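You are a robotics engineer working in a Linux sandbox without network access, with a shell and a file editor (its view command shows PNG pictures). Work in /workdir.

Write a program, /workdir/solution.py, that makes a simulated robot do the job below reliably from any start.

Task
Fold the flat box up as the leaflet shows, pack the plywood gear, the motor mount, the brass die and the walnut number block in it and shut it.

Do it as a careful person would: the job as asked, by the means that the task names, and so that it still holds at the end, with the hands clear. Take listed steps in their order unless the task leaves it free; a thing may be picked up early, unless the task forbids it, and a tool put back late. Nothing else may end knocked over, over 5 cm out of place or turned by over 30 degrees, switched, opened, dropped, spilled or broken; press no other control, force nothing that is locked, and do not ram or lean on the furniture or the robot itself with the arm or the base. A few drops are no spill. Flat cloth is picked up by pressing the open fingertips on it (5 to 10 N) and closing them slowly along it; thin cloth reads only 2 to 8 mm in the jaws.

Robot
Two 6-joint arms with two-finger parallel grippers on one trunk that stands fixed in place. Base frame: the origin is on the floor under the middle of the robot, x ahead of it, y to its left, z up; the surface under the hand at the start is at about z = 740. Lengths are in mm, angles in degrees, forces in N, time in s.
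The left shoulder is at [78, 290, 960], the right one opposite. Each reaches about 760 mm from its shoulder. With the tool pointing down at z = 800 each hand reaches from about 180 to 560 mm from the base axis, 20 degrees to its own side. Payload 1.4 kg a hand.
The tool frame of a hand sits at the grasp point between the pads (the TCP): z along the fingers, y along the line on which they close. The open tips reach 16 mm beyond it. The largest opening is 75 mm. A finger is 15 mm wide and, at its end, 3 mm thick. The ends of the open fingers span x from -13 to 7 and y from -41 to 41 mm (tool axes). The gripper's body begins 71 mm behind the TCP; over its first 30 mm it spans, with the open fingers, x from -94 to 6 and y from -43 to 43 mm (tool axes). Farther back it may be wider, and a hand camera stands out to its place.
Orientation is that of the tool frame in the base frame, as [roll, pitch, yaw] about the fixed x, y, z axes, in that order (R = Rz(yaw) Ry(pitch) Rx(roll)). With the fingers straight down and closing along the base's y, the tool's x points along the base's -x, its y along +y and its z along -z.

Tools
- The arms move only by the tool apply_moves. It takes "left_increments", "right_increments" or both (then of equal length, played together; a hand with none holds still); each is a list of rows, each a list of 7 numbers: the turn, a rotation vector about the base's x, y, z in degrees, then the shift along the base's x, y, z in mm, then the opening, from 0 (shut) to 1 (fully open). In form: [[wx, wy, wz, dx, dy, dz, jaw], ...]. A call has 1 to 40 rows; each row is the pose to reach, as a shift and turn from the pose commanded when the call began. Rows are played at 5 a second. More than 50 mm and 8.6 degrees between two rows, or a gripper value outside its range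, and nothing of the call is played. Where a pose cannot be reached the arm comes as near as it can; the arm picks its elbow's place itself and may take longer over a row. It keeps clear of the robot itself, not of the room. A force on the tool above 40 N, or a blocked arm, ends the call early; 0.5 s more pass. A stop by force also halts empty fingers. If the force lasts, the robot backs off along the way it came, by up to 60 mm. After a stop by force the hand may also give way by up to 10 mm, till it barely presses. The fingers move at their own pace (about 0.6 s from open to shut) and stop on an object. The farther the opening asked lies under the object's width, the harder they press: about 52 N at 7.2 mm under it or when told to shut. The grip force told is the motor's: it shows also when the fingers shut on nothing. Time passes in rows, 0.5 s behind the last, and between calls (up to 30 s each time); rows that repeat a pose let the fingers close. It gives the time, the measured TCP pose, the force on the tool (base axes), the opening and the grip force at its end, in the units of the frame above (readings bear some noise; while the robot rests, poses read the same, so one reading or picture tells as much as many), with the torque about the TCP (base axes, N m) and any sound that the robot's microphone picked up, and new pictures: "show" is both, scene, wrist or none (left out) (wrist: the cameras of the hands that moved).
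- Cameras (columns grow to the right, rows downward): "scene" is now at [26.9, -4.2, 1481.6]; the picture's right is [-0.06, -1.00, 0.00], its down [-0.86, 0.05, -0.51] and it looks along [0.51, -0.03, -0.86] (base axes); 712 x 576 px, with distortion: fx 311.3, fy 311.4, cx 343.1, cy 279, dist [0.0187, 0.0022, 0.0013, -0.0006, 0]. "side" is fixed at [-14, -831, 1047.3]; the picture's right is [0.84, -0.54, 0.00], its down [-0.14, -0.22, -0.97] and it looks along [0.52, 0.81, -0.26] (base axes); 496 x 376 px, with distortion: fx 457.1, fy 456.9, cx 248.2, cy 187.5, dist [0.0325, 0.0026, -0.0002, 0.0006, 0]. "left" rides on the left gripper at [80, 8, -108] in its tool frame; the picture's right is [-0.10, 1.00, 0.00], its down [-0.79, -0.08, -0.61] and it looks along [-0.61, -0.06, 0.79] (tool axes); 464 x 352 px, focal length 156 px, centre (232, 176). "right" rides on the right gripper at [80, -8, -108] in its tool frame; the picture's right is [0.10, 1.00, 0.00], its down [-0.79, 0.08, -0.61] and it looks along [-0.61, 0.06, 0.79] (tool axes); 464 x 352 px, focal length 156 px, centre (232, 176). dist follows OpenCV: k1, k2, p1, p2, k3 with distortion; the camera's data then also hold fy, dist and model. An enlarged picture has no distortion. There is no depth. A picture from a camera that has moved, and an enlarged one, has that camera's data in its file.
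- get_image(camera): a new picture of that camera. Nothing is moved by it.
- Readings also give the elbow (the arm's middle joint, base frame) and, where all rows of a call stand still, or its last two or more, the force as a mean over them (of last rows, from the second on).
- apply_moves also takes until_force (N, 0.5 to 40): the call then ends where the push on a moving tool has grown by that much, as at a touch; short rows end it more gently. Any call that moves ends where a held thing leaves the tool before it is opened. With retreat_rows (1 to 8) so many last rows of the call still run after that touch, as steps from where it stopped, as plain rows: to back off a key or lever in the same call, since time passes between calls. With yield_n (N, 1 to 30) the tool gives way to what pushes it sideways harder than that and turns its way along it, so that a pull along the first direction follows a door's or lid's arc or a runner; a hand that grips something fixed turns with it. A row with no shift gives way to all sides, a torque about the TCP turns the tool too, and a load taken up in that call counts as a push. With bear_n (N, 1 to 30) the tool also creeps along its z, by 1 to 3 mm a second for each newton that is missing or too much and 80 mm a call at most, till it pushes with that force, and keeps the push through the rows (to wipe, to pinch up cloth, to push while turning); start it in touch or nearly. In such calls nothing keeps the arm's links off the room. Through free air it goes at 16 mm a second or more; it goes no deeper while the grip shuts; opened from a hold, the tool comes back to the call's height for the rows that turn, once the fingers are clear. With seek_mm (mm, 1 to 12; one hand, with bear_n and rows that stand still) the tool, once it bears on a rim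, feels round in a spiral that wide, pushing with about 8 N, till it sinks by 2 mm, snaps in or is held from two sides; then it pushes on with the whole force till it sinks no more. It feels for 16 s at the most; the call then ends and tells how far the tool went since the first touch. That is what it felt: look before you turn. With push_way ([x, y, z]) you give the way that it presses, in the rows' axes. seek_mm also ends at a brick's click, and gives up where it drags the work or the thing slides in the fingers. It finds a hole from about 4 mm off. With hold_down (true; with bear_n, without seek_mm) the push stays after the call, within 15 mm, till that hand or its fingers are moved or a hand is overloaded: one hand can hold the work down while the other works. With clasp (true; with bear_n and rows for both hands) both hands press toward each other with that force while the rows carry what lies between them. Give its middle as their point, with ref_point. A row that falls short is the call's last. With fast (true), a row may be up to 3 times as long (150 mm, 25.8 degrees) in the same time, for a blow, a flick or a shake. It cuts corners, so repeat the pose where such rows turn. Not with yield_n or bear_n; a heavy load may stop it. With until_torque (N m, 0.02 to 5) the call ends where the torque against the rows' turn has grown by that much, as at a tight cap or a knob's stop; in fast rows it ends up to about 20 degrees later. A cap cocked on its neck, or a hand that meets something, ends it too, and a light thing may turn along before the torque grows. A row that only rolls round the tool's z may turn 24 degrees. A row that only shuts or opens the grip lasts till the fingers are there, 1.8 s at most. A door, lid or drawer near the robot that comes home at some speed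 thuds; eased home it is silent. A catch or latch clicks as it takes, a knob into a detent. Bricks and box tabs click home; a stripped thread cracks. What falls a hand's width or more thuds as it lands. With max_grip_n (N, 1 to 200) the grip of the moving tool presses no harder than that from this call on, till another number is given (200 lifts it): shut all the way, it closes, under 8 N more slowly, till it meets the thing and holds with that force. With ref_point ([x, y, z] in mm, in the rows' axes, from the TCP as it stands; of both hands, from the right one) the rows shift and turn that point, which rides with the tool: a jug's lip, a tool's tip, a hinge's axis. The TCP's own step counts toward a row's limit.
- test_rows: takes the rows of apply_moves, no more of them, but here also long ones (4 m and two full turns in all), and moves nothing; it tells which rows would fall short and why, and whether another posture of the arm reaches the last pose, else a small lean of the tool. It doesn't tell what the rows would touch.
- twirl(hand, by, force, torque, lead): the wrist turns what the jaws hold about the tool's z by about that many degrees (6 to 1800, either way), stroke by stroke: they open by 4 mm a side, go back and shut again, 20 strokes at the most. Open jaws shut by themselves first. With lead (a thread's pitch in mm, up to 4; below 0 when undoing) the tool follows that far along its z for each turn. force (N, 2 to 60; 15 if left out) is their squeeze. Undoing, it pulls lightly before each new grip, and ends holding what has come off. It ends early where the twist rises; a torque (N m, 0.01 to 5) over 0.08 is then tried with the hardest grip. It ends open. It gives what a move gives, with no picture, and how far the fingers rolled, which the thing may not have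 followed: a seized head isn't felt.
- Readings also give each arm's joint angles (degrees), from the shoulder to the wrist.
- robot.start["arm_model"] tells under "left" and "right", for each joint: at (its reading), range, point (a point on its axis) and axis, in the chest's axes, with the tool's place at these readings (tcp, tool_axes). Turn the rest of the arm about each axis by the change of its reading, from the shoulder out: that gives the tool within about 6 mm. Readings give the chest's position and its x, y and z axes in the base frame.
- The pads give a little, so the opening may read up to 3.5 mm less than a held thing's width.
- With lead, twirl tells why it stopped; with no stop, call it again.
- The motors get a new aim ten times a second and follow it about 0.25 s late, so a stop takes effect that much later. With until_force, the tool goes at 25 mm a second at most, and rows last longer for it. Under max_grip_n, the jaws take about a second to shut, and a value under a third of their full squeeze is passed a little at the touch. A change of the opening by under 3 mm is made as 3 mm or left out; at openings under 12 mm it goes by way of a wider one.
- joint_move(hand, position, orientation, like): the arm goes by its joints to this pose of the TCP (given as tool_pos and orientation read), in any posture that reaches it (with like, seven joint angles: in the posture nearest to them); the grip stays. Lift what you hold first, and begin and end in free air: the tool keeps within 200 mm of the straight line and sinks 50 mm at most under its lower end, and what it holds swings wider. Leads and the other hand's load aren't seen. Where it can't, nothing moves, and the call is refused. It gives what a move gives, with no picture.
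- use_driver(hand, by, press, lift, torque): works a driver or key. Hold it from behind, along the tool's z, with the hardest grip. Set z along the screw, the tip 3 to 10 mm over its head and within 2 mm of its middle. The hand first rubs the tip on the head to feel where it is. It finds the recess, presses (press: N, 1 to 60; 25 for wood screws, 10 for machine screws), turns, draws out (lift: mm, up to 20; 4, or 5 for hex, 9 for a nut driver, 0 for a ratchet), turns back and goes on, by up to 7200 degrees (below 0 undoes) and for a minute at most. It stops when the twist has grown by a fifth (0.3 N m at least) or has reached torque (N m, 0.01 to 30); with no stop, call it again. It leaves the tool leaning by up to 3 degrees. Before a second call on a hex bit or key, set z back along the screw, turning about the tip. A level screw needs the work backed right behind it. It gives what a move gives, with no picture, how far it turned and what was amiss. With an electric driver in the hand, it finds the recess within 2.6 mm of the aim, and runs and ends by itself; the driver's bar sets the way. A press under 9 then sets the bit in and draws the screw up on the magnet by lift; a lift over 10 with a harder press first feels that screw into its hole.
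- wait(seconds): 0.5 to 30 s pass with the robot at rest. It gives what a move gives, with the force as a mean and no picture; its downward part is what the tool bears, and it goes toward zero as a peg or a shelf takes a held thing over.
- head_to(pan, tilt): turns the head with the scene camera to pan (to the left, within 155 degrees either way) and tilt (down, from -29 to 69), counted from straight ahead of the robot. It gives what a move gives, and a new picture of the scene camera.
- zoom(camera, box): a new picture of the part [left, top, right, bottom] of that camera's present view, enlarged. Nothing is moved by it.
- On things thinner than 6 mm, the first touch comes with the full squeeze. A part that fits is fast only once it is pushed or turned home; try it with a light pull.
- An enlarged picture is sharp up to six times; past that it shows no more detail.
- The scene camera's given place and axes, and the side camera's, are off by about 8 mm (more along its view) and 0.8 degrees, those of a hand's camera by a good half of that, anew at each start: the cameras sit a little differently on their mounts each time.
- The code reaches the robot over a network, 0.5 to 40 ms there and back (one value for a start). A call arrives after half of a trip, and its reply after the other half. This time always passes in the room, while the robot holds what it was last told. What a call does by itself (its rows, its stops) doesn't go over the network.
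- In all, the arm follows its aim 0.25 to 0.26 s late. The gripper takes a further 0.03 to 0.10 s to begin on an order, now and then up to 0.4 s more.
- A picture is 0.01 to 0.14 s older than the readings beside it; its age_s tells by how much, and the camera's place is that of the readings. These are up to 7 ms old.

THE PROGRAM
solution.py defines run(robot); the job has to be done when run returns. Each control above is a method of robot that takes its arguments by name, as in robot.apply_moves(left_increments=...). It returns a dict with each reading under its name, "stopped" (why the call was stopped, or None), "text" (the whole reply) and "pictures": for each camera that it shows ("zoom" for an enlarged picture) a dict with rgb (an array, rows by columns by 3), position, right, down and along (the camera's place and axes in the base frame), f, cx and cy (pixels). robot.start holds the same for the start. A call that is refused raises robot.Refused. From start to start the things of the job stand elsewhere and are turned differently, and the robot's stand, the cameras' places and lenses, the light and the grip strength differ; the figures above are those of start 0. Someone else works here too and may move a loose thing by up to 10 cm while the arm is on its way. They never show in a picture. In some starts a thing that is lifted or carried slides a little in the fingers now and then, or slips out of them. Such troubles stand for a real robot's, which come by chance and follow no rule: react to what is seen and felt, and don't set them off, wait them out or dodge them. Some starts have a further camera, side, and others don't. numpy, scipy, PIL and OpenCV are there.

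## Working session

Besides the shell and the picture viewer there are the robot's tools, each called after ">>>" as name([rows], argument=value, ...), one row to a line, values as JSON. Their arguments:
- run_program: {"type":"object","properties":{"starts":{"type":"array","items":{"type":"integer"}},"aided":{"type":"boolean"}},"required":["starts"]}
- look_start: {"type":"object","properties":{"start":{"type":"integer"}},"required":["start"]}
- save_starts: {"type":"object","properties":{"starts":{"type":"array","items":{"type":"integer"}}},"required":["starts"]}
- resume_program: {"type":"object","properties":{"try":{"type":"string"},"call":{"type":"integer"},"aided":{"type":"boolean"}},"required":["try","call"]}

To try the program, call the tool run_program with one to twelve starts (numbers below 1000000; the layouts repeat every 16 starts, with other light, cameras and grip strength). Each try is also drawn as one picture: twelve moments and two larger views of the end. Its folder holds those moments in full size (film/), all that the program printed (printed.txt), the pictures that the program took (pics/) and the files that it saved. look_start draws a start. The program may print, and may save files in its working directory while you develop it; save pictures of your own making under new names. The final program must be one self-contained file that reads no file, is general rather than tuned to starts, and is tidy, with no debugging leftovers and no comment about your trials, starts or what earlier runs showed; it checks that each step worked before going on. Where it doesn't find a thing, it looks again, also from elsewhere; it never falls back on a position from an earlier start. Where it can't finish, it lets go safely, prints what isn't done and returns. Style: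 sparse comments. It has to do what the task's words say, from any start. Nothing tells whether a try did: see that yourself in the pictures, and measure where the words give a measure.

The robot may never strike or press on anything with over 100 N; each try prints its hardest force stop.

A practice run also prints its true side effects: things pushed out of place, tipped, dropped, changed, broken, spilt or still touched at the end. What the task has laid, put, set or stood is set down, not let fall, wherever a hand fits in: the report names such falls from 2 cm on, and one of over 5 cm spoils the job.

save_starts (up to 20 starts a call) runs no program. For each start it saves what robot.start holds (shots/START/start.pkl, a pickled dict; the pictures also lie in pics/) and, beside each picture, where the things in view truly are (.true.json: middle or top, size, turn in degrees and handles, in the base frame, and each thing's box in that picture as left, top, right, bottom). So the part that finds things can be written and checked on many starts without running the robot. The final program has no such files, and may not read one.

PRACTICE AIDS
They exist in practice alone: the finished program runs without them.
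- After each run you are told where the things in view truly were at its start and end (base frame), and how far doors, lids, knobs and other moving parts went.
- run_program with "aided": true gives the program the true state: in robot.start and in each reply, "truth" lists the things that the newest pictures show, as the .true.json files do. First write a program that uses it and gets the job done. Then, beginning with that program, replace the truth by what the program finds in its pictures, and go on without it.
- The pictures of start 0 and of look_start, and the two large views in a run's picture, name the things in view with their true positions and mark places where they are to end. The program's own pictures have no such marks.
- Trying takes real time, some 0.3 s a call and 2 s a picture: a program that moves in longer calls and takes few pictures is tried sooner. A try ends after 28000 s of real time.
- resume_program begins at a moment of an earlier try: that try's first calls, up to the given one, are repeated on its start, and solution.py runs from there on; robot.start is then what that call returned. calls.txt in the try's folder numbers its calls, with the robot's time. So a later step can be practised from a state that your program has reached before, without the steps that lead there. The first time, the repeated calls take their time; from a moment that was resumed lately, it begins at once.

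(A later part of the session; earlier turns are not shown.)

```bash
cd /workdir/dev; ls -la; cat modules.txt; cat build.py; cat hooks.py
```

```text
total 156
drwxr-xr-x 2 agent agent 4096 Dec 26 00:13 .
drwxr-xr-x 7 agent agent 4096 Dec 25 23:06 ..
-rw-r--r-- 1 agent agent 5133 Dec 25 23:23 belief.py
-rw-r--r-- 1 agent agent  695 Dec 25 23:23 build.py
-rw-r--r-- 1 agent agent 1360 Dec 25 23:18 cal1.py
-rw-r--r-- 1 agent agent 1545 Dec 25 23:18 cal2.py
-rw-r--r-- 1 agent agent 1233 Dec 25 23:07 e1.py
-rw-r--r-- 1 agent agent 1332 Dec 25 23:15 e2.py
-rw-r--r-- 1 agent agent 1824 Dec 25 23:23 e3.py
-rw-r--r-- 1 agent agent 1010 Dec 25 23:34 e4.py
-rw-r--r-- 1 agent agent 1790 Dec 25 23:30 e5.py
-rw-r--r-- 1 agent agent 3160 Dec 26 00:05 e6.py
-rw-r--r-- 1 agent agent 2629 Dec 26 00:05 ex.py
-rw-r--r-- 1 agent agent 8122 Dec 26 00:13 fold.py
-rw-r--r-- 1 agent agent 2344 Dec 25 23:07 h0.py
-rw-r--r-- 1 agent agent 4706 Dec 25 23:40 hooks.py
-rw-r--r-- 1 agent agent  649 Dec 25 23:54 k1.py
-rw-r--r-- 1 agent agent 2880 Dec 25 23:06 kin.py
-rw-r--r-- 1 agent agent  897 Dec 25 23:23 lib.py
-rw-r--r-- 1 agent agent 2791 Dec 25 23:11 model.py
-rw-r--r-- 1 agent agent   47 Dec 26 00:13 modules.txt
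-rw-r--r-- 1 agent agent 6471 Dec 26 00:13 motion.py
-rw-r--r-- 1 agent agent 1493 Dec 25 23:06 off.py
-rw-r--r-- 1 agent agent 9307 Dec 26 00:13 plan.py
-rw-r--r-- 1 agent agent  502 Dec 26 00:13 see.py
-rw-r--r-- 1 agent agent 5457 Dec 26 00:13 shape.py
-rw-r--r-- 1 agent agent  852 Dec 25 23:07 showlog.py
-rw-r--r-- 1 agent agent 1052 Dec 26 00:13 t1.py
-rw-r--r-- 1 agent agent 1070 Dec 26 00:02 top.py
-rw-r--r-- 1 agent agent 8697 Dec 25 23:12 vision.py
kin shape model vision belief motion plan fold
import sys,glob,base64,zlib,os
# usage: build.py main.py [run call]
os.chdir('/workdir/dev')
mods=open('modules.txt').read().split()
src=''.join(open(m+'.py').read() for m in mods)+open('hooks.py').read()
if len(sys.argv)>2:
    d=glob.glob(f'/workdir/runs/{int(sys.argv[2]):03d}_*')[0]
    src+=f"\nSAVED_CALL={int(sys.argv[3])}\nSAVED={base64.b64encode(zlib.compress(open(f'{d}/state_{sys.argv[3]}.pkl','rb').read()))!r}\n"
src+='\n\n'+open(sys.argv[1]).read()
src+='''
_run=run
def run(robot):
    try: _run(robot)
    except Exception:
        import traceback; log(traceback.format_exc()[-1500:]); print('exception')
'''
compile(src,'s','exec'); open('/workdir/solution.py','w').write(src)


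import pickle, os
from PIL import Image
np.set_printoptions(precision=1, suppress=True, linewidth=200)
_OUT = open('log.txt', 'w')
_T0 = time.time()
SHORT = {'right side': 'side+', 'left side': 'side-', 'right front ear': 'front_ear+', 'left front ear': 'front_ear-',
         'right back ear': 'back_ear+', 'left back ear': 'back_ear-', 'front wall': 'front', 'wall top': 'top',
         'inner wall': 'inner', 'back wall': 'back', 'lid': 'lid', 'lid flap': 'flap', 'right lid wing': 'wing+',
         'left lid wing': 'wing-'}


def log(*a):
    print(*a, file=_OUT, flush=True)


class Spy:
    def __init__(self, robot, calls=0):
        self._r, self.start, self.Refused, self.calls, self.t = robot, robot.start, robot.Refused, calls, 0
        self.truth = {}
        self.take(robot.start)

    def take(self, r):
        self.t = r.get('t') or self.t
        self.fresh = {t['name']: t for t in r.get('truth', [])}
        self.truth.update(self.fresh)
        for l in r['text'].split('\n'):
            if not l.startswith(('t:', 'left_', 'right_', 'chest', 'head', 'taken')) and 'joints allow' not in l and 'times;' not in l:
                log('   >>', self.calls, l[:300])

    def __getattr__(self, name):
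        def call(**k):
            self.calls += 1
            r = getattr(self._r, name)(**k)
            self.take(r)
            return r
        return call

    def state(self):
        b = self.fresh.get('flat box')
        s = f"box {b['centre']} {b['yaw'] - 90} tilt {b['tilt']} " if b else ''
        return s + ' '.join(f"{SHORT[n[9:]]}={t['now']:.1f}" for n, t in self.fresh.items() if n[9:] in SHORT and t['now'])


def save(rig, tag):
    robot, rig.robot = rig.robot, None
    reply, rig.reply = rig.reply, None
    pickle.dump(_state(rig), open(f'state_{robot.calls}.pkl', 'wb'))
    rig.robot, rig.reply = robot, reply
    log(f'== {tag}: call {robot.calls} t {robot.t} wall {time.time() - _T0:.0f}')


def _state(o):
    if type(o).__name__ in globals() and hasattr(o, '__dict__') and type(o).__module__ == Spy.__module__:
        return ('obj', type(o).__name__, id(o), {k: _state(v) for k, v in o.__dict__.items()})
    if isinstance(o, dict):
        return {k: _state(v) for k, v in o.items()}
    return o


def _unstate(o, seen):
    if isinstance(o, tuple) and len(o) == 4 and isinstance(o[0], str) and o[0] == 'obj':
        if o[2] not in seen:
            seen[o[2]] = object.__new__(globals()[o[1]])
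            seen[o[2]].__dict__.update({k: _unstate(v, seen) for k, v in o[3].items()})
        return seen[o[2]]
    if isinstance(o, dict):
        return {k: _unstate(v, seen) for k, v in o.items()}
    return o


def restore(robot):
    import base64, zlib
    rig = _unstate(pickle.loads(zlib.decompress(base64.b64decode(SAVED))), {})
    rig.robot, rig.reply = Spy(robot, SAVED_CALL), robot.start
    return rig


_SHOTS = [0]


def snap(rig, tag, point=(0, 0, 30), half=170, cams=('side', 'scene')):
    """Development close-ups of a point given in the box's frame."""
    X = apply(rig.belief.box(), point)
    for cam in cams:
        if cam in SIGN:
            p = rig.robot.get_image(camera=cam)['pictures'][cam]
        else:
            if cam not in rig.robot.start['pictures']:
                rig.robot.start['pictures'][cam] = rig.robot.get_image(camera=cam)['pictures'][cam]
            v = View(rig.robot.start['pictures'][cam])
            c = v.project(X); h = half * v.f[0] / apply(inv(v.T), X)[2]; k = v.size[1] / v.size[0]
            box = [max(0, c[0] - h), max(0, c[1] - h * k), min(v.size[0], c[0] + h), min(v.size[1], c[1] + h * k)]
            p = rig.robot.zoom(camera=cam, box=[int(b) for b in box])['pictures']['zoom']
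        im = cv2.resize(p['rgb'], (464, 360), interpolation=cv2.INTER_AREA)
        im = np.clip(im * (125.0 / im.mean()), 0, 255).astype(np.uint8)
        cv2.putText(im, tag, (4, 18), 0, 0.6, (255, 255, 0), 2)
        _SHOTS[0] += 1
        Image.fromarray(im).save(f'snap_{_SHOTS[0]:03d}.jpg', quality=90)
        log(f'   [{_SHOTS[0]}] {tag} {cam}:', rig.robot.state())


_DATA = []


def where(rig, side, tag=''):
    arm = rig.arms[side]; B = inv(rig.belief.box())
    _DATA.append((side, arm.q, arm.lag(), rig.reply[side + '_contact_force'], rig.reply[side + '_wrist_torque']))
    pickle.dump(_DATA, open('data.pkl', 'wb'))
    T, A = B @ arm.tool(), B @ arm.aimed()
    log(f'   {tag} {side} tip {apply(T, (0, 0, 16))} aim {apply(A, (0, 0, 16))} rot {rotvec(T[:3, :3] @ A[:3, :3].T)} lag {arm.lag()} '
        f'F {B[:3, :3] @ rig.reply[side + "_contact_force"]} w {arm.width}')


def peek(rig, tag='', cam='scene'):
    rig.robot.get_image(camera=cam)
    log('   *', tag, rig.robot.state())
```

```bash
cd /workdir/dev; cat kin.py shape.py model.py
```

```text
import time
import numpy as np
import cv2
from scipy.spatial.transform import Rotation
from scipy.optimize import least_squares
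from scipy import ndimage

SIGN = {'left': -1.0, 'right': 1.0}
Q_LOW = np.array([-148.0, -88.0, 2.0, -88.0, 2.0, -118.0])
Q_HIGH = np.array([173.0, 118.0, 175.0, 88.0, 178.0, 118.0])
UPPER, FORE, FORE_BEND, WRIST = 264.0, 252.24, 13.76, 74.0
TCP_IN_WRIST = np.array([44.0, 0.0, 166.3])
UP = np.array([0.0, 0.0, 1.0])


def vec(*a):
    return np.array(a, float)


def unit(v):
    v = np.asarray(v, float)
    return v / np.linalg.norm(v)


def rx(a):
    c, s = np.cos(np.radians(a)), np.sin(np.radians(a))
    return np.array([[1, 0, 0], [0, c, -s], [0, s, c]])


def ry(a):
    c, s = np.cos(np.radians(a)), np.sin(np.radians(a))
    return np.array([[c, 0, s], [0, 1, 0], [-s, 0, c]])


def rz(a):
    c, s = np.cos(np.radians(a)), np.sin(np.radians(a))
    return np.array([[c, -s, 0], [s, c, 0], [0, 0, 1]])


def rot(v):
    return cv2.Rodrigues(np.radians(np.asarray(v, float)))[0]


def rotvec(R):
    return np.degrees(Rotation.from_matrix(R).as_rotvec())


def pose(R=np.eye(3), p=(0, 0, 0)):
    T = np.eye(4)
    T[:3, :3] = R
    T[:3, 3] = p
    return T


def inv(T):
    return pose(T[:3, :3].T, -T[:3, :3].T @ T[:3, 3])


def apply(T, p):
    return np.asarray(p, float) @ T[:3, :3].T + T[:3, 3]


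def arm_root(side):
    return vec(60.0, -300.0 * SIGN[side], 960.0)


def chain(side, q):
    """Shoulder, elbow, wrist pitch joint, wrist centre and the tool's pose."""
    s = SIGN[side]
    Z = rz(s * q[0])
    shoulder = arm_root(side) + 20 * Z[:, 0]
    elbow = shoulder + UPPER * (Z @ ry(q[1]))[:, 2]
    pitch = elbow + FORE * (Z @ ry(q[1] + q[2] - FORE_BEND))[:, 2]
    A = Z @ ry(q[1] + q[2] + q[3])
    wrist = pitch + WRIST * A[:, 2]
    R = A @ rx(s * (q[4] - 90)) @ rz(s * q[5])
    return shoulder, elbow, pitch, wrist, pose(R, wrist + R @ TCP_IN_WRIST)


def fk(side, q):
    return chain(side, q)[4]


def ik(side, T):
    """Joint angles, and how far the nearest joint is from its end (below 0: out of reach)."""
    s = SIGN[side]
    w = T[:3, 3] - T[:3, :3] @ TCP_IN_WRIST - arm_root(side)
    phi = np.degrees(np.arctan2(w[1], w[0]))
    M = rz(-phi) @ T[:3, :3]
    a = np.arctan2(M[0, 2], M[2, 2]) % (2 * np.pi)
    c = -np.degrees(np.arcsin(np.clip(M[1, 2], -1, 1)))
    d = np.degrees(np.arctan2(M[1, 0], M[1, 1]))
    r, h = np.hypot(w[0], w[1]) - 20 - WRIST * np.sin(a), w[2] - WRIST * np.cos(a)
    span = np.hypot(r, h)
    bend = np.arccos(np.clip((span ** 2 - UPPER ** 2 - FORE ** 2) / (2 * UPPER * FORE), -1, 1))
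    q2 = np.degrees(np.arctan2(r, h) - np.arctan2(FORE * np.sin(bend), UPPER + FORE * np.cos(bend)))
    q3 = np.degrees(bend) + FORE_BEND
    q = vec(s * phi, q2, q3, np.degrees(a) - q2 - q3, 90 + s * c, s * d)
    return q, min((q - Q_LOW).min(), (Q_HIGH - q).min(), UPPER + FORE - span)


TRUNK = vec(-80, -430, 790), vec(160, 430, 850)
TIP = vec(0, 0, 16)
DOWN = ry(180)
STIFFNESS = vec(1.15, 1.3, 1.25, 0.25, 0.22, 0.18)
# Balls (x, y, z, radius) in the tool's frame; a finger's y counts from its pad.
FINGER_BALLS = np.array([
    (3.5, 1, 13.5, 2.5), (-3, 1, 13.5, 2.5), (2, 2, 3, 4), (-13, 2, 1, 4), (1, 3, -12, 5), (-14, 3, -12, 5),
    (-28, 3, -13, 5), (-1, 6, -28, 8), (-22, 6, -28, 8), (-44, 5, -28, 7), (-3, 12, -49, 12), (-28, 12, -49, 12),
    (-52, 10, -47, 11), (-72, 8, -47, 9), (-90, 8, -51, 8)], float)
BODY_BALLS = np.array([(x, y, -76, 16) for x in (-6, -44, -82) for y in (-32, 0, 32)]
                      + [(-44, 0, z, 33) for z in (-105, -135, -165)]
                      + [(x, 0, -121, 10) for x in (5, 25, 45, 65)] + [(88, 0, -118, 23)], float)
RADII = np.r_[FINGER_BALLS[:, 3], FINGER_BALLS[:, 3], BODY_BALLS[:, 3], 35, 35, 40, 45, 40, 38, 38, 38, 52, 40, 40]
IS_FINGER = np.arange(len(RADII)) < 2 * len(FINGER_BALLS)
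IS_TIP = IS_FINGER & (RADII < 4.5)
HAND_BALLS = 2 * len(FINGER_BALLS) + len(BODY_BALLS)
SHUT_FINGERS = np.array([(x, s * np.interp(d, (0, 28, 72), (2.7, 5, 23) if x > 0 else (2.7, 5, 14)), -d)
                         for d in np.arange(0, 56, 2.0) for x in (6, -5 - d) for s in (-1, 1)])


def turns(axis, degrees):
    a = np.radians(np.asarray(degrees, float))
    R = np.zeros(a.shape + (3, 3))
    i, j = (axis + 1) % 3, (axis + 2) % 3
    R[..., axis, axis], R[..., i, i], R[..., j, j], R[..., j, i], R[..., i, j] = 1, np.cos(a), np.cos(a), np.sin(a), -np.sin(a)
    return R


def tip_poses(R, tip):
    """Tool poses with these orientations whose fingertips lie at these points."""
    p = tip - R @ TIP
    T = np.zeros(p.shape[:-1] + (4, 4))
    T[..., :3, :3], T[..., :3, 3], T[..., 3, 3] = R, p, 1
    return T


def lifted(T, d):
    T = np.array(T)
    T[..., :3, 3] += d
    return T


def many_ik(side, T):
    """Like ik, for an array of poses."""
    s, R = SIGN[side], T[..., :3, :3]
    w = T[..., :3, 3] - R @ TCP_IN_WRIST - arm_root(side)
    phi = np.degrees(np.arctan2(w[..., 1], w[..., 0]))
    M = turns(2, -phi) @ R
    a = np.arctan2(M[..., 0, 2], M[..., 2, 2]) % (2 * np.pi)
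    c = -np.degrees(np.arcsin(np.clip(M[..., 1, 2], -1, 1)))
    d = np.degrees(np.arctan2(M[..., 1, 0], M[..., 1, 1]))
    r, h = np.hypot(w[..., 0], w[..., 1]) - 20 - WRIST * np.sin(a), w[..., 2] - WRIST * np.cos(a)
    bend = np.arccos(np.clip((r * r + h * h - UPPER ** 2 - FORE ** 2) / (2 * UPPER * FORE), -1, 1))
    q2 = np.degrees(np.arctan2(r, h) - np.arctan2(FORE * np.sin(bend), UPPER + FORE * np.cos(bend)))
    q3 = np.degrees(bend) + FORE_BEND
    return np.stack([s * phi, q2, q3, np.degrees(a) - q2 - q3, 90 + s * c, s * d], -1)


def joint_room(q):
    """Degrees to the nearest end of a joint's range, or to a stretched elbow."""
    return np.minimum(np.minimum(q - Q_LOW, Q_HIGH - q).min(-1), (q[..., 2] - 30) / 2)


def links(side, q):
    """Each joint's place and the axes of the link behind it, for an array of joint angles."""
    s = SIGN[side]
    Z = turns(2, s * q[..., 0])
    shoulder = arm_root(side) + 20 * Z[..., 0]
    elbow = shoulder + UPPER * (Z @ turns(1, q[..., 1]))[..., 2]
    F = Z @ turns(1, q[..., 1] + q[..., 2])
    pitch = elbow + 245 * F[..., 2] - 60 * F[..., 0]
    A = Z @ turns(1, q[..., 1] + q[..., 2] + q[..., 3])
    R = A @ turns(0, s * (q[..., 4] - 90)) @ turns(2, s * q[..., 5])
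    return shoulder, elbow, pitch, pitch + WRIST * A[..., 2], F, A, R


def deflection(side, q, force):
    """How far the soft joints have to be overdriven for this force at the fingertips."""
    shoulder, elbow, pitch, wrist, _, A, R = links(side, q)
    tip, s = wrist + R @ (TCP_IN_WRIST + TIP), SIGN[side]
    joints = [(arm_root(side), s * UP), (shoulder, A[..., 1]), (elbow, A[..., 1]), (pitch, A[..., 1]),
              (wrist, s * A[..., 0]), (wrist, s * R[..., 2])]
    return np.stack([(np.cross(tip - p, force) * axis).sum(-1) for p, axis in joints], -1) / 1000 / STIFFNESS


def arm_balls(side, q, opening):
    """Centres of the balls that stand for an arm."""
    shoulder, elbow, pitch, wrist, F, A, R = links(side, q)
    finger = FINGER_BALLS[:, :3]
    local = np.r_[finger, finger * (1, -1, 1), BODY_BALLS[:, :3]] + TCP_IN_WRIST
    local[-1, 1] = -8 * SIGN[side]
    spread = np.outer(np.r_[np.ones(len(finger)), -np.ones(len(finger)), np.zeros(len(BODY_BALLS))], (0, 0.5, 0))
    hand = wrist[..., None, :] + (local + np.asarray(opening, float)[..., None, None] * spread) @ np.swapaxes(R, -1, -2)
    rest = [wrist - 48 * A[..., 0], wrist - 70 * A[..., 0], (wrist + pitch) / 2 - 30 * A[..., 0]]
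    rest += [pitch - k * F[..., 2] for k in (0, 45, 90, 135, 180)]
    rest += [elbow - 25 * F[..., 0], 0.7 * elbow + 0.3 * shoulder, 0.4 * elbow + 0.6 * shoulder]
    return np.concatenate([hand, np.stack(rest, -2)], -2)


def block_gap(points, low, high):
    d = np.maximum(low - points, points - high)
    out = np.maximum(d, 0)
    return np.sqrt(np.einsum('...i,...i', out, out)) + np.minimum(np.maximum(np.maximum(d[..., 0], d[..., 1]), d[..., 2]), 0)


def seen_from(T, points):
    return (points - T[..., None, :3, 3]) @ T[..., :3, :3]


def trunk_gap(balls):
    return (block_gap(balls, *TRUNK) - RADII).min(-1)


def arms_gap(a, b):
    square = (a * a).sum(-1)[..., :, None] + (b * b).sum(-1)[..., None, :] - 2 * a @ np.swapaxes(b, -1, -2)
    return (np.sqrt(np.maximum(square, 0)) - RADII - RADII[:, None]).min((-1, -2))


TABLE_Z = 740.0
CARD = 2.8
FLOOR_Z = TABLE_Z + CARD / 2


def mirrored(half):
    return half + [(u, -v) for u, v in half[::-1]]


def make_panels():
    """name: (parent, point on the crease, outward direction, outline), on the flat blank."""
    panels = {
        'base': (None, None, None, mirrored([(81.5, 86.5), (-81.5, 86.5)])),
        'front': ('base', (81.5, 0), (1, 0), mirrored([(132.5, 87.7), (88, 87.7), (81.5, 86.5)])),
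        'top': ('front', (132.5, 0), (1, 0), mirrored([(139.5, 83.4), (132.5, 83.4)])),
        'inner': ('top', (139.5, 0), (1, 0), mirrored(
            [(187.7, 30), (190.8, 32), (190.8, 63), (187.7, 65), (187.7, 80.5), (139.5, 83.2)])),
        'back': ('base', (-81.5, 0), (-1, 0), mirrored([(-81.5, 86.3), (-132.7, 86.3)])),
        'lid': ('back', (-132.7, 0), (-1, 0), mirrored([(-132.7, 82.5), (-285.7, 82.5)])),
        'flap': ('lid', (-285.7, 0), (-1, 0), mirrored([(-285.7, 77), (-328, 65.7)])),
    }
    ear = [(78.5, 89.6), (137, 89.6), (137, 125.3), (117, 135.2), (78.5, 135.2)]
    wing = [(-139, 82.4), (-140.5, 90), (-146, 100), (-157, 109.5), (-171, 118.3), (-185.3, 125),
            (-261.7, 125), (-278.5, 82.4)]
    for s, tag in ((1, '+'), (-1, '-')):
        panels['side' + tag] = ('base', (0, 86.5 * s), (0, s), [
            (78.5, 86.5 * s), (78.5, 137 * s), (-78.5, 137 * s), (-78.5, 86.5 * s)])
        for e, name in ((1, 'front_ear'), (-1, 'back_ear')):
            panels[name + tag] = ('side' + tag, (78.5 * e, 0), (e, 0), [(u * e, v * s) for u, v in ear])
        panels['wing' + tag] = ('lid', (0, 82.4 * s), (0, s), [(u, v * s) for u, v in wing])
    return panels


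PANELS = make_panels()


def hinge(name, angle):
    _, point, out, _ = PANELS[name]
    p = vec(*point, 0)
    R = rot(np.cross(vec(*out, 0), UP) * angle)
    return pose(R, p - R @ p)


def panel_poses(box, angles):
    poses = {'base': box}
    for name, (parent, *_) in PANELS.items():
        if parent:
            poses[name] = poses[parent] @ hinge(name, angles[name]) if angles.get(name) else poses[parent]
    return poses


def box_pose(x, y, heading):
    return pose(rz(heading), (x, y, FLOOR_Z))


def outline(name, z=0.0):
    flat = np.array(PANELS[name][3], float)
    return np.c_[flat, np.full(len(flat), z)]


def outline_samples(step=6.0):
    """Points along every panel's rim, with the rim's direction."""
    samples = {}
    for name in PANELS:
        corners, points, along = outline(name), [], []
        for a, b in zip(corners, np.roll(corners, -1, 0)):
            n = int(np.linalg.norm(b - a) / step)
            points += [a + (b - a) * (i + 0.5) / n for i in range(n)]
            along += [unit(b - a)] * n
        samples[name] = np.array(points), np.array(along)
    return samples


RIMS = outline_samples()
```

```bash
cd /workdir/dev; cat vision.py belief.py
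```

```text
CARD_TINT, TABLE_TINT = 0.47, -0.31


def log_tint(rgb):
    return np.log((rgb[..., 0] + 3) / (rgb[..., 2] + 3))


def white_point(picture, grey_pixels):
    """The camera's colour cast, from the robot's grey and the peaks of card and table."""
    rgb = cv2.blur(picture['rgb'].astype(np.float32), (5, 5))
    tint = log_tint(rgb)[rgb.mean(2) > 45]
    grey = np.median(log_tint(rgb[grey_pixels])) - 0.02
    tries = grey + np.linspace(-0.13, 0.13, 27)
    near = lambda value: np.exp(-0.5 * ((tint[::7] - value) / 0.04) ** 2).sum() + 20
    return tries[np.argmax([near(w + CARD_TINT) * near(w + TABLE_TINT) for w in tries])]


class View:
    def __init__(self, picture, white=0.0):
        self.rgb = picture['rgb'].astype(np.float32)
        axes = np.array([picture['right'], picture['down'], picture['along']], float).T
        self.told = pose(Rotation.from_matrix(axes).as_matrix(), picture['position'])
        self.T = self.told
        self.f = vec(picture['f'], picture.get('fy', picture['f']))
        self.c = vec(picture['cx'], picture['cy']) - 0.5
        self.dist = picture.get('dist')
        self.size = self.rgb.shape[1::-1]
        soft = cv2.GaussianBlur(self.rgb, (0, 0), 0.7)
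        soft[..., 0] *= np.exp(-white / 2)
        soft[..., 2] *= np.exp(white / 2)
        self.soft = soft
        self.tint = log_tint(soft)
        self.green = np.log((soft[..., 1] + 3) ** 2 / (soft[..., 0] + 3) / (soft[..., 2] + 3)) / 2
        self.light = soft.mean(2)
        self.warm = soft[..., 0] - soft[..., 2]

    def pixels(self, local):
        xy = local[..., :2] / np.maximum(local[..., 2:], 1.0)
        if self.dist is not None:
            k1, k2, p1, p2 = self.dist[:4]
            x, y = xy[..., 0], xy[..., 1]
            r2 = np.minimum(x * x + y * y, 4.0)
            gain = 1 + k1 * r2 + k2 * r2 * r2
            xy = np.stack([x * gain + 2 * p1 * x * y + p2 * (r2 + 2 * x * x),
                           y * gain + p1 * (r2 + 2 * y * y) + 2 * p2 * x * y], -1)
        return xy * self.f + self.c

    def project(self, points, T=None):
        return self.pixels(apply(inv(self.T if T is None else T), points))

    def inside(self, px, margin=2):
        return ((px >= margin) & (px <= np.array(self.size) - 1 - margin)).all(-1)

    def sample(self, image, px):
        px = np.atleast_3d(px.astype(np.float32)) if px.ndim == 3 else px.astype(np.float32)[None]
        return cv2.remap(image, px[..., 0], px[..., 1], cv2.INTER_LINEAR)

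    def fill(self, mask, corners, value, scale=1):
        local, kept = apply(inv(self.T), corners), []
        for a, b in zip(local, np.roll(local, -1, 0)):
            if a[2] > 15:
                kept.append(a)
            if (a[2] > 15) != (b[2] > 15):
                kept.append(a + (b - a) * (15 - a[2]) / (b[2] - a[2]))
        if len(kept) > 2:
            px = (self.pixels(np.array(kept)) + 0.5) * scale - 0.5
            cv2.fillPoly(mask, [np.int32(np.round(px * 16))], value, shift=4)

    def silhouette(self, poses, scale=3):
        mask = np.zeros((self.size[1] * scale, self.size[0] * scale), np.uint8)
        for name, T in poses.items():
            for z in (-CARD / 2, 0, CARD / 2):
                self.fill(mask, apply(T, outline(name, z)), 1, scale)
        return mask


def match_rims(view, poses, reach, names=None):
    """Pairs points on the box's outline with the nearest card-to-table edge across it."""
    mask = view.silhouette(poses)
    covered = lambda px: view.sample(mask, (px + 0.5) * 3 - 0.5)[0] > 0
    steps = np.arange(-reach - 3, reach + 3.01, 0.5)
    found = {}
    for name, (points, along) in RIMS.items():
        if names and name not in names:
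            continue
        T = inv(view.T) @ poses[name]
        px = view.pixels(apply(T, points))
        tangent = view.pixels(apply(T, points + along)) - px
        normal = tangent[:, ::-1] * (1, -1) / (np.linalg.norm(tangent, axis=1)[:, None] + 1e-9)
        rise = ((view.pixels(apply(T, points + UP * CARD / 2)) - px) * normal).sum(1)
        gap = (np.abs(rise) + 1.0)[:, None]
        ahead, behind = covered(px + normal * gap), covered(px - normal * gap)
        sign = np.where(ahead, -1.0, 1.0)
        rim = points + UP * CARD / 2 * np.sign(rise * sign)[:, None]
        normal = normal * sign[:, None]
        px = view.pixels(apply(T, rim))
        keep = (ahead != behind) & view.inside(px, 4) & (apply(T, rim)[:, 2] > 40)
        keep &= ~covered(px + normal * 3.5) & covered(px - normal * 3)
        if not keep.any():
            continue
        rim, px, normal = rim[keep], px[keep], normal[keep]
        line = px[:, None] + normal[:, None] * steps[:, None]
        warm, tint = view.sample(view.warm, line), view.sample(view.tint, line)
        drop = warm[:, 4:-8] - warm[:, 8:-4]
        valid = (tint[:, :-12] > CARD_TINT - 0.2) & (tint[:, 12:] < TABLE_TINT + 0.22)
        valid &= view.inside(line[:, :-12], 0) & view.inside(line[:, 12:], 0)
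        score = drop * valid / (1 + (steps[6:-6] / reach) ** 2)
        best = score.argmax(1)
        rows = np.flatnonzero(score.max(1) > 4)
        if not len(rows):
            continue
        window = best[rows, None] + np.arange(1, 12)
        fall = np.maximum(warm[rows[:, None], window - 1] - warm[rows[:, None], window + 1], 0) ** 2
        shift = (fall * steps[window]).sum(1) / (fall.sum(1) + 1e-9)
        found[name] = rim[rows], normal[rows], px[rows] + normal[rows] * shift[:, None]
    return found


def rim_errors(view, T, poses, found):
    back = inv(T)
    errors = [((view.pixels(apply(back @ poses[name], rim)) - seen) * normal).sum(1)
              for name, (rim, normal, seen) in found.items()]
    return np.concatenate(errors) if errors else np.zeros(0)


def robust_step(errors, x, spread, scale, rounds=3):
    """Gauss-Newton with Cauchy weights and a normal prior round zero."""
    weigh = 0.3 / scale ** 2
    for _ in range(rounds):
        e = errors(x)
        J = np.array([(errors(x + d) - e) / d.sum() for d in np.diag(np.full(len(x), 0.01))]).T
        step = np.zeros(len(x))
        for _ in range(4):
            w = weigh / (1 + ((e + J @ step) / scale) ** 2) ** 2
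            H = J.T @ (J * w[:, None]) + np.diag(spread ** -2.0)
            step = -np.linalg.solve(H, J.T @ (w * e) + x / spread ** 2)
        x = x + step
    return x, H


def fit_rims(views, state, spread, reaches=(14, 8, 4, 3), names=None):
    """Fits state(x) -> (panel poses, camera poses) to the pictures. Gives x, its information and the count of good points."""
    x = np.zeros(len(spread))

    def errors(x):
        poses, cameras = state(x)
        return np.concatenate([rim_errors(v, T, poses, f) for v, T, f in zip(views, cameras, found)])

    for reach in reaches:
        poses, cameras = state(x)
        for view, T in zip(views, cameras):
            view.T = T
        found = [match_rims(view, poses, reach, names) for view in views]
        x, H = robust_step(errors, x, np.asarray(spread, float), max(reach / 2.5, 0.8), 2)
    for view, T, f in zip(views, state(x)[1], found):
        view.T, view.found = T, f
    return x, H, int((np.abs(errors(x)) < 1).sum())


def nudge(x):
    return pose(rot(x[3:6]), x[:3])


def find_blank(view):
    """The flat blank's place and heading in a wide view, and how well it fits."""
    cell = 5.0
    xs, ys = np.arange(-350, 1150, cell), np.arange(-950, 950, cell)
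    px = view.project(np.stack(np.meshgrid(xs, ys, [TABLE_Z + CARD], indexing='ij'), -1)[:, :, 0])
    tint, green = view.sample(view.tint, px), view.sample(view.green, px)
    card = (np.abs(tint - CARD_TINT - 0.03) < 0.17) & (green > -0.02)
    votes = (card * 1.0 - (tint < TABLE_TINT + 0.14)) * view.inside(px) - 0.15 * ~card
    best = (-np.inf,)
    for heading in range(-180, 180, 3):
        shape = np.zeros((161, 161), np.uint8)
        for name in PANELS:
            corners = outline(name) @ rz(heading).T / cell + 80
            cv2.fillPoly(shape, [np.int32(corners[:, 1::-1] * 16)], 1, shift=4)
        template = 2.0 * shape - cv2.dilate(shape, np.ones((11, 11), np.uint8))
        score = cv2.matchTemplate(votes.astype(np.float32), template.astype(np.float32), cv2.TM_CCORR)
        i, j = np.unravel_index(score.argmax(), score.shape)
        best = max(best, (score[i, j] / shape.sum(), xs[i + 80], ys[j + 80], heading))
    return vec(*best[1:]), best[0]


def grey_pixels(name, picture):
    if name != 'scene':
        return np.s_[-32:-2, 200:270]
    view = View(picture)
    px = view.project(np.stack(np.meshgrid(np.linspace(-40, 140, 12), np.linspace(-400, 400, 40), [850.0]), -1).reshape(-1, 3))
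    px = px[view.inside(px)].astype(int)
    return px[:, 1], px[:, 0]


CREASES = [name for name in PANELS if name != 'base']
OTHER = {'left': 'right', 'right': 'left'}
CAMERA_IN_TOOL = {'left': pose(rz(95.6) @ rx(-37.8), (80, 8, -108)),
                  'right': pose(rz(84.4) @ rx(-37.8), (80, -8, -108))}
# Joint zeros, camera mount, sag per N m, arm mount, play in the gears.
ARM_SPREAD = np.r_[[2.0] * 6, [3.0] * 3, [0.4] * 3, 0.1, 0.15, 0.6, 1.0, [3.0] * 3, [0.5] * 3, [0.12] * 6]
ARM_MEAN = np.r_[np.zeros(12), 0.08, 0.08, 0.7, 1.0, np.zeros(6), [0.08] * 6]


def joint_loads(side, q):
    """Gravity's torque on each joint, roughly, less that of an ordinary posture."""
    shoulder, elbow, pitch, wrist, T = chain(side, q)
    Z = rz(SIGN[side] * q[0])
    across, bend = Z[:, 1], SIGN[side] * (Z @ ry(q[1] + q[2] + q[3]))[:, 0]
    masses = vec(1.2, 1.0, 0.45, 0.4, 0.65) * 0.00981
    centres = np.array([(shoulder + elbow) / 2, (elbow + pitch) / 2, (pitch + wrist) / 2, wrist,
                        wrist + 56 * T[:3, 2]])

    def torque(point, axis, first):
        arm = masses[first:] @ (centres[first:] - point)
        return arm[0] * axis[1] - arm[1] * axis[0]

    return vec(0, torque(shoulder, across, 0) - 8, torque(elbow, across, 1) - 5, torque(pitch, across, 2),
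               torque(wrist, bend, 4), 0)


def true_tool(side, errors, q, lag=np.zeros(6)):
    sag = np.r_[0, errors[12:16], 0] * joint_loads(side, q)
    q = q + errors[:6] + sag + errors[22:28] * np.tanh(3 * lag)
    root = pose(p=arm_root(side))
    return root @ nudge(errors[16:22]) @ inv(root) @ fk(side, q)


class Belief:
    """One Gaussian over the errors of arms and cameras, the box's place and its creases."""
    parts = {'left': slice(0, 28), 'right': slice(28, 56), 'scene': slice(56, 62), 'box': slice(62, 65),
             'creases': slice(65, 65 + len(CREASES))}

    def __init__(self, box):
        self.x = np.r_[ARM_MEAN, ARM_MEAN, np.zeros(6), box, np.zeros(len(CREASES))]
        self.P = np.diag(np.r_[ARM_SPREAD, ARM_SPREAD, 5, 5, 9, 0.7, 0.7, 0.7, 30, 30, 5,
                               np.full(len(CREASES), 0.02)] ** 2)

    def __getitem__(self, name):
        if name in CREASES:
            return self.x[65 + CREASES.index(name)]
        return self.x[self.parts[name]]

    def box(self):
        return box_pose(*self['box'])

    def angles(self):
        return dict(zip(CREASES, self['creases']))

    def panels(self):
        return panel_poses(self.box(), self.angles())

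    def spread(self, name):
        i = 65 + CREASES.index(name)
        return np.sqrt(self.P[i, i])

    def expect(self, name, angle, spread):
        i = 65 + CREASES.index(name)
        self.x[i] = angle
        self.P[i, :] = self.P[:, i] = 0
        self.P[i, i] = spread ** 2

    def loosen(self, shift, turn):
        self.P[62:65, 62:65] += np.diag(vec(shift, shift, turn) ** 2)

    def camera(self, view, errors):
        if view.name == 'scene':
            return view.told @ nudge(errors)
        return true_tool(view.name, errors, view.q, view.lag) @ CAMERA_IN_TOOL[view.name] @ nudge(errors[6:12])

    def observe(self, view, reaches=(10, 6, 4, 3)):
        """Updates the belief with the box's outline in a picture. Gives the count of points that fit."""
        own = np.arange(len(self.x))[self.parts[view.name]]
        loose = [i for i in range(62, len(self.x)) if self.P[i, i] > 0.05 ** 2]
        n = len(self.x)
        jitter = vec(0.5, 0.5, 0.4, 0.1, 0.1, 0.1) * (0.3 if view.name == 'scene' else 1)
        prior = np.zeros((n + 6, n + 6))
        prior[:n, :n], prior[n:, n:] = np.linalg.inv(self.P), np.diag(jitter ** -2)
        x0 = np.r_[self.x, np.zeros(6)]
        x = x0.copy()
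        poses_at = lambda x: panel_poses(box_pose(*x[62:65]), dict(zip(CREASES, x[65:n])))
        for reach in reaches:
            mount = self.camera(view, x[own])
            view.T, poses = mount @ nudge(x[n:]), poses_at(x)
            found = match_rims(view, poses, reach)
            e = rim_errors(view, view.T, poses, found)
            J = np.zeros((len(e), n + 6))
            for k, d in enumerate(np.eye(6) * 0.01):
                J[:, n + k] = (rim_errors(view, view.T @ nudge(d), poses, found) - e) / 0.01
            for i, d in zip(own, np.eye(len(own)) * 0.01):
                D = inv(mount) @ self.camera(view, x[own] + d)
                J[:, i] = J[:, n:] @ np.r_[D[:3, 3], np.degrees([D[2, 1], D[0, 2], D[1, 0]])] / 0.01
            for i in loose:
                J[:, i] = (rim_errors(view, view.T, poses_at(x + np.eye(n + 6)[i] * 0.01), found) - e) / 0.01
            step = np.zeros(n + 6)
            for scale in np.geomspace(reach, max(reach / 3.5, 0.8), 6):
                w = 0.4 / max(reach / 3.5, 0.8) ** 2 / (1 + ((e + J @ step) / scale) ** 2) ** 2
                H = J.T @ (J * w[:, None]) + prior
                step = -np.linalg.solve(H, J.T @ (w * e) + prior @ (x - x0))
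            x += step
        view.T, view.found = self.camera(view, x[own]) @ nudge(x[n:]), found
        view.surprise = (x - x0) @ prior @ (x - x0)
        self.x, self.P = x[:n], np.linalg.inv(H)[:n, :n]
        return int((np.abs(e + J @ step) < 1).sum())
```

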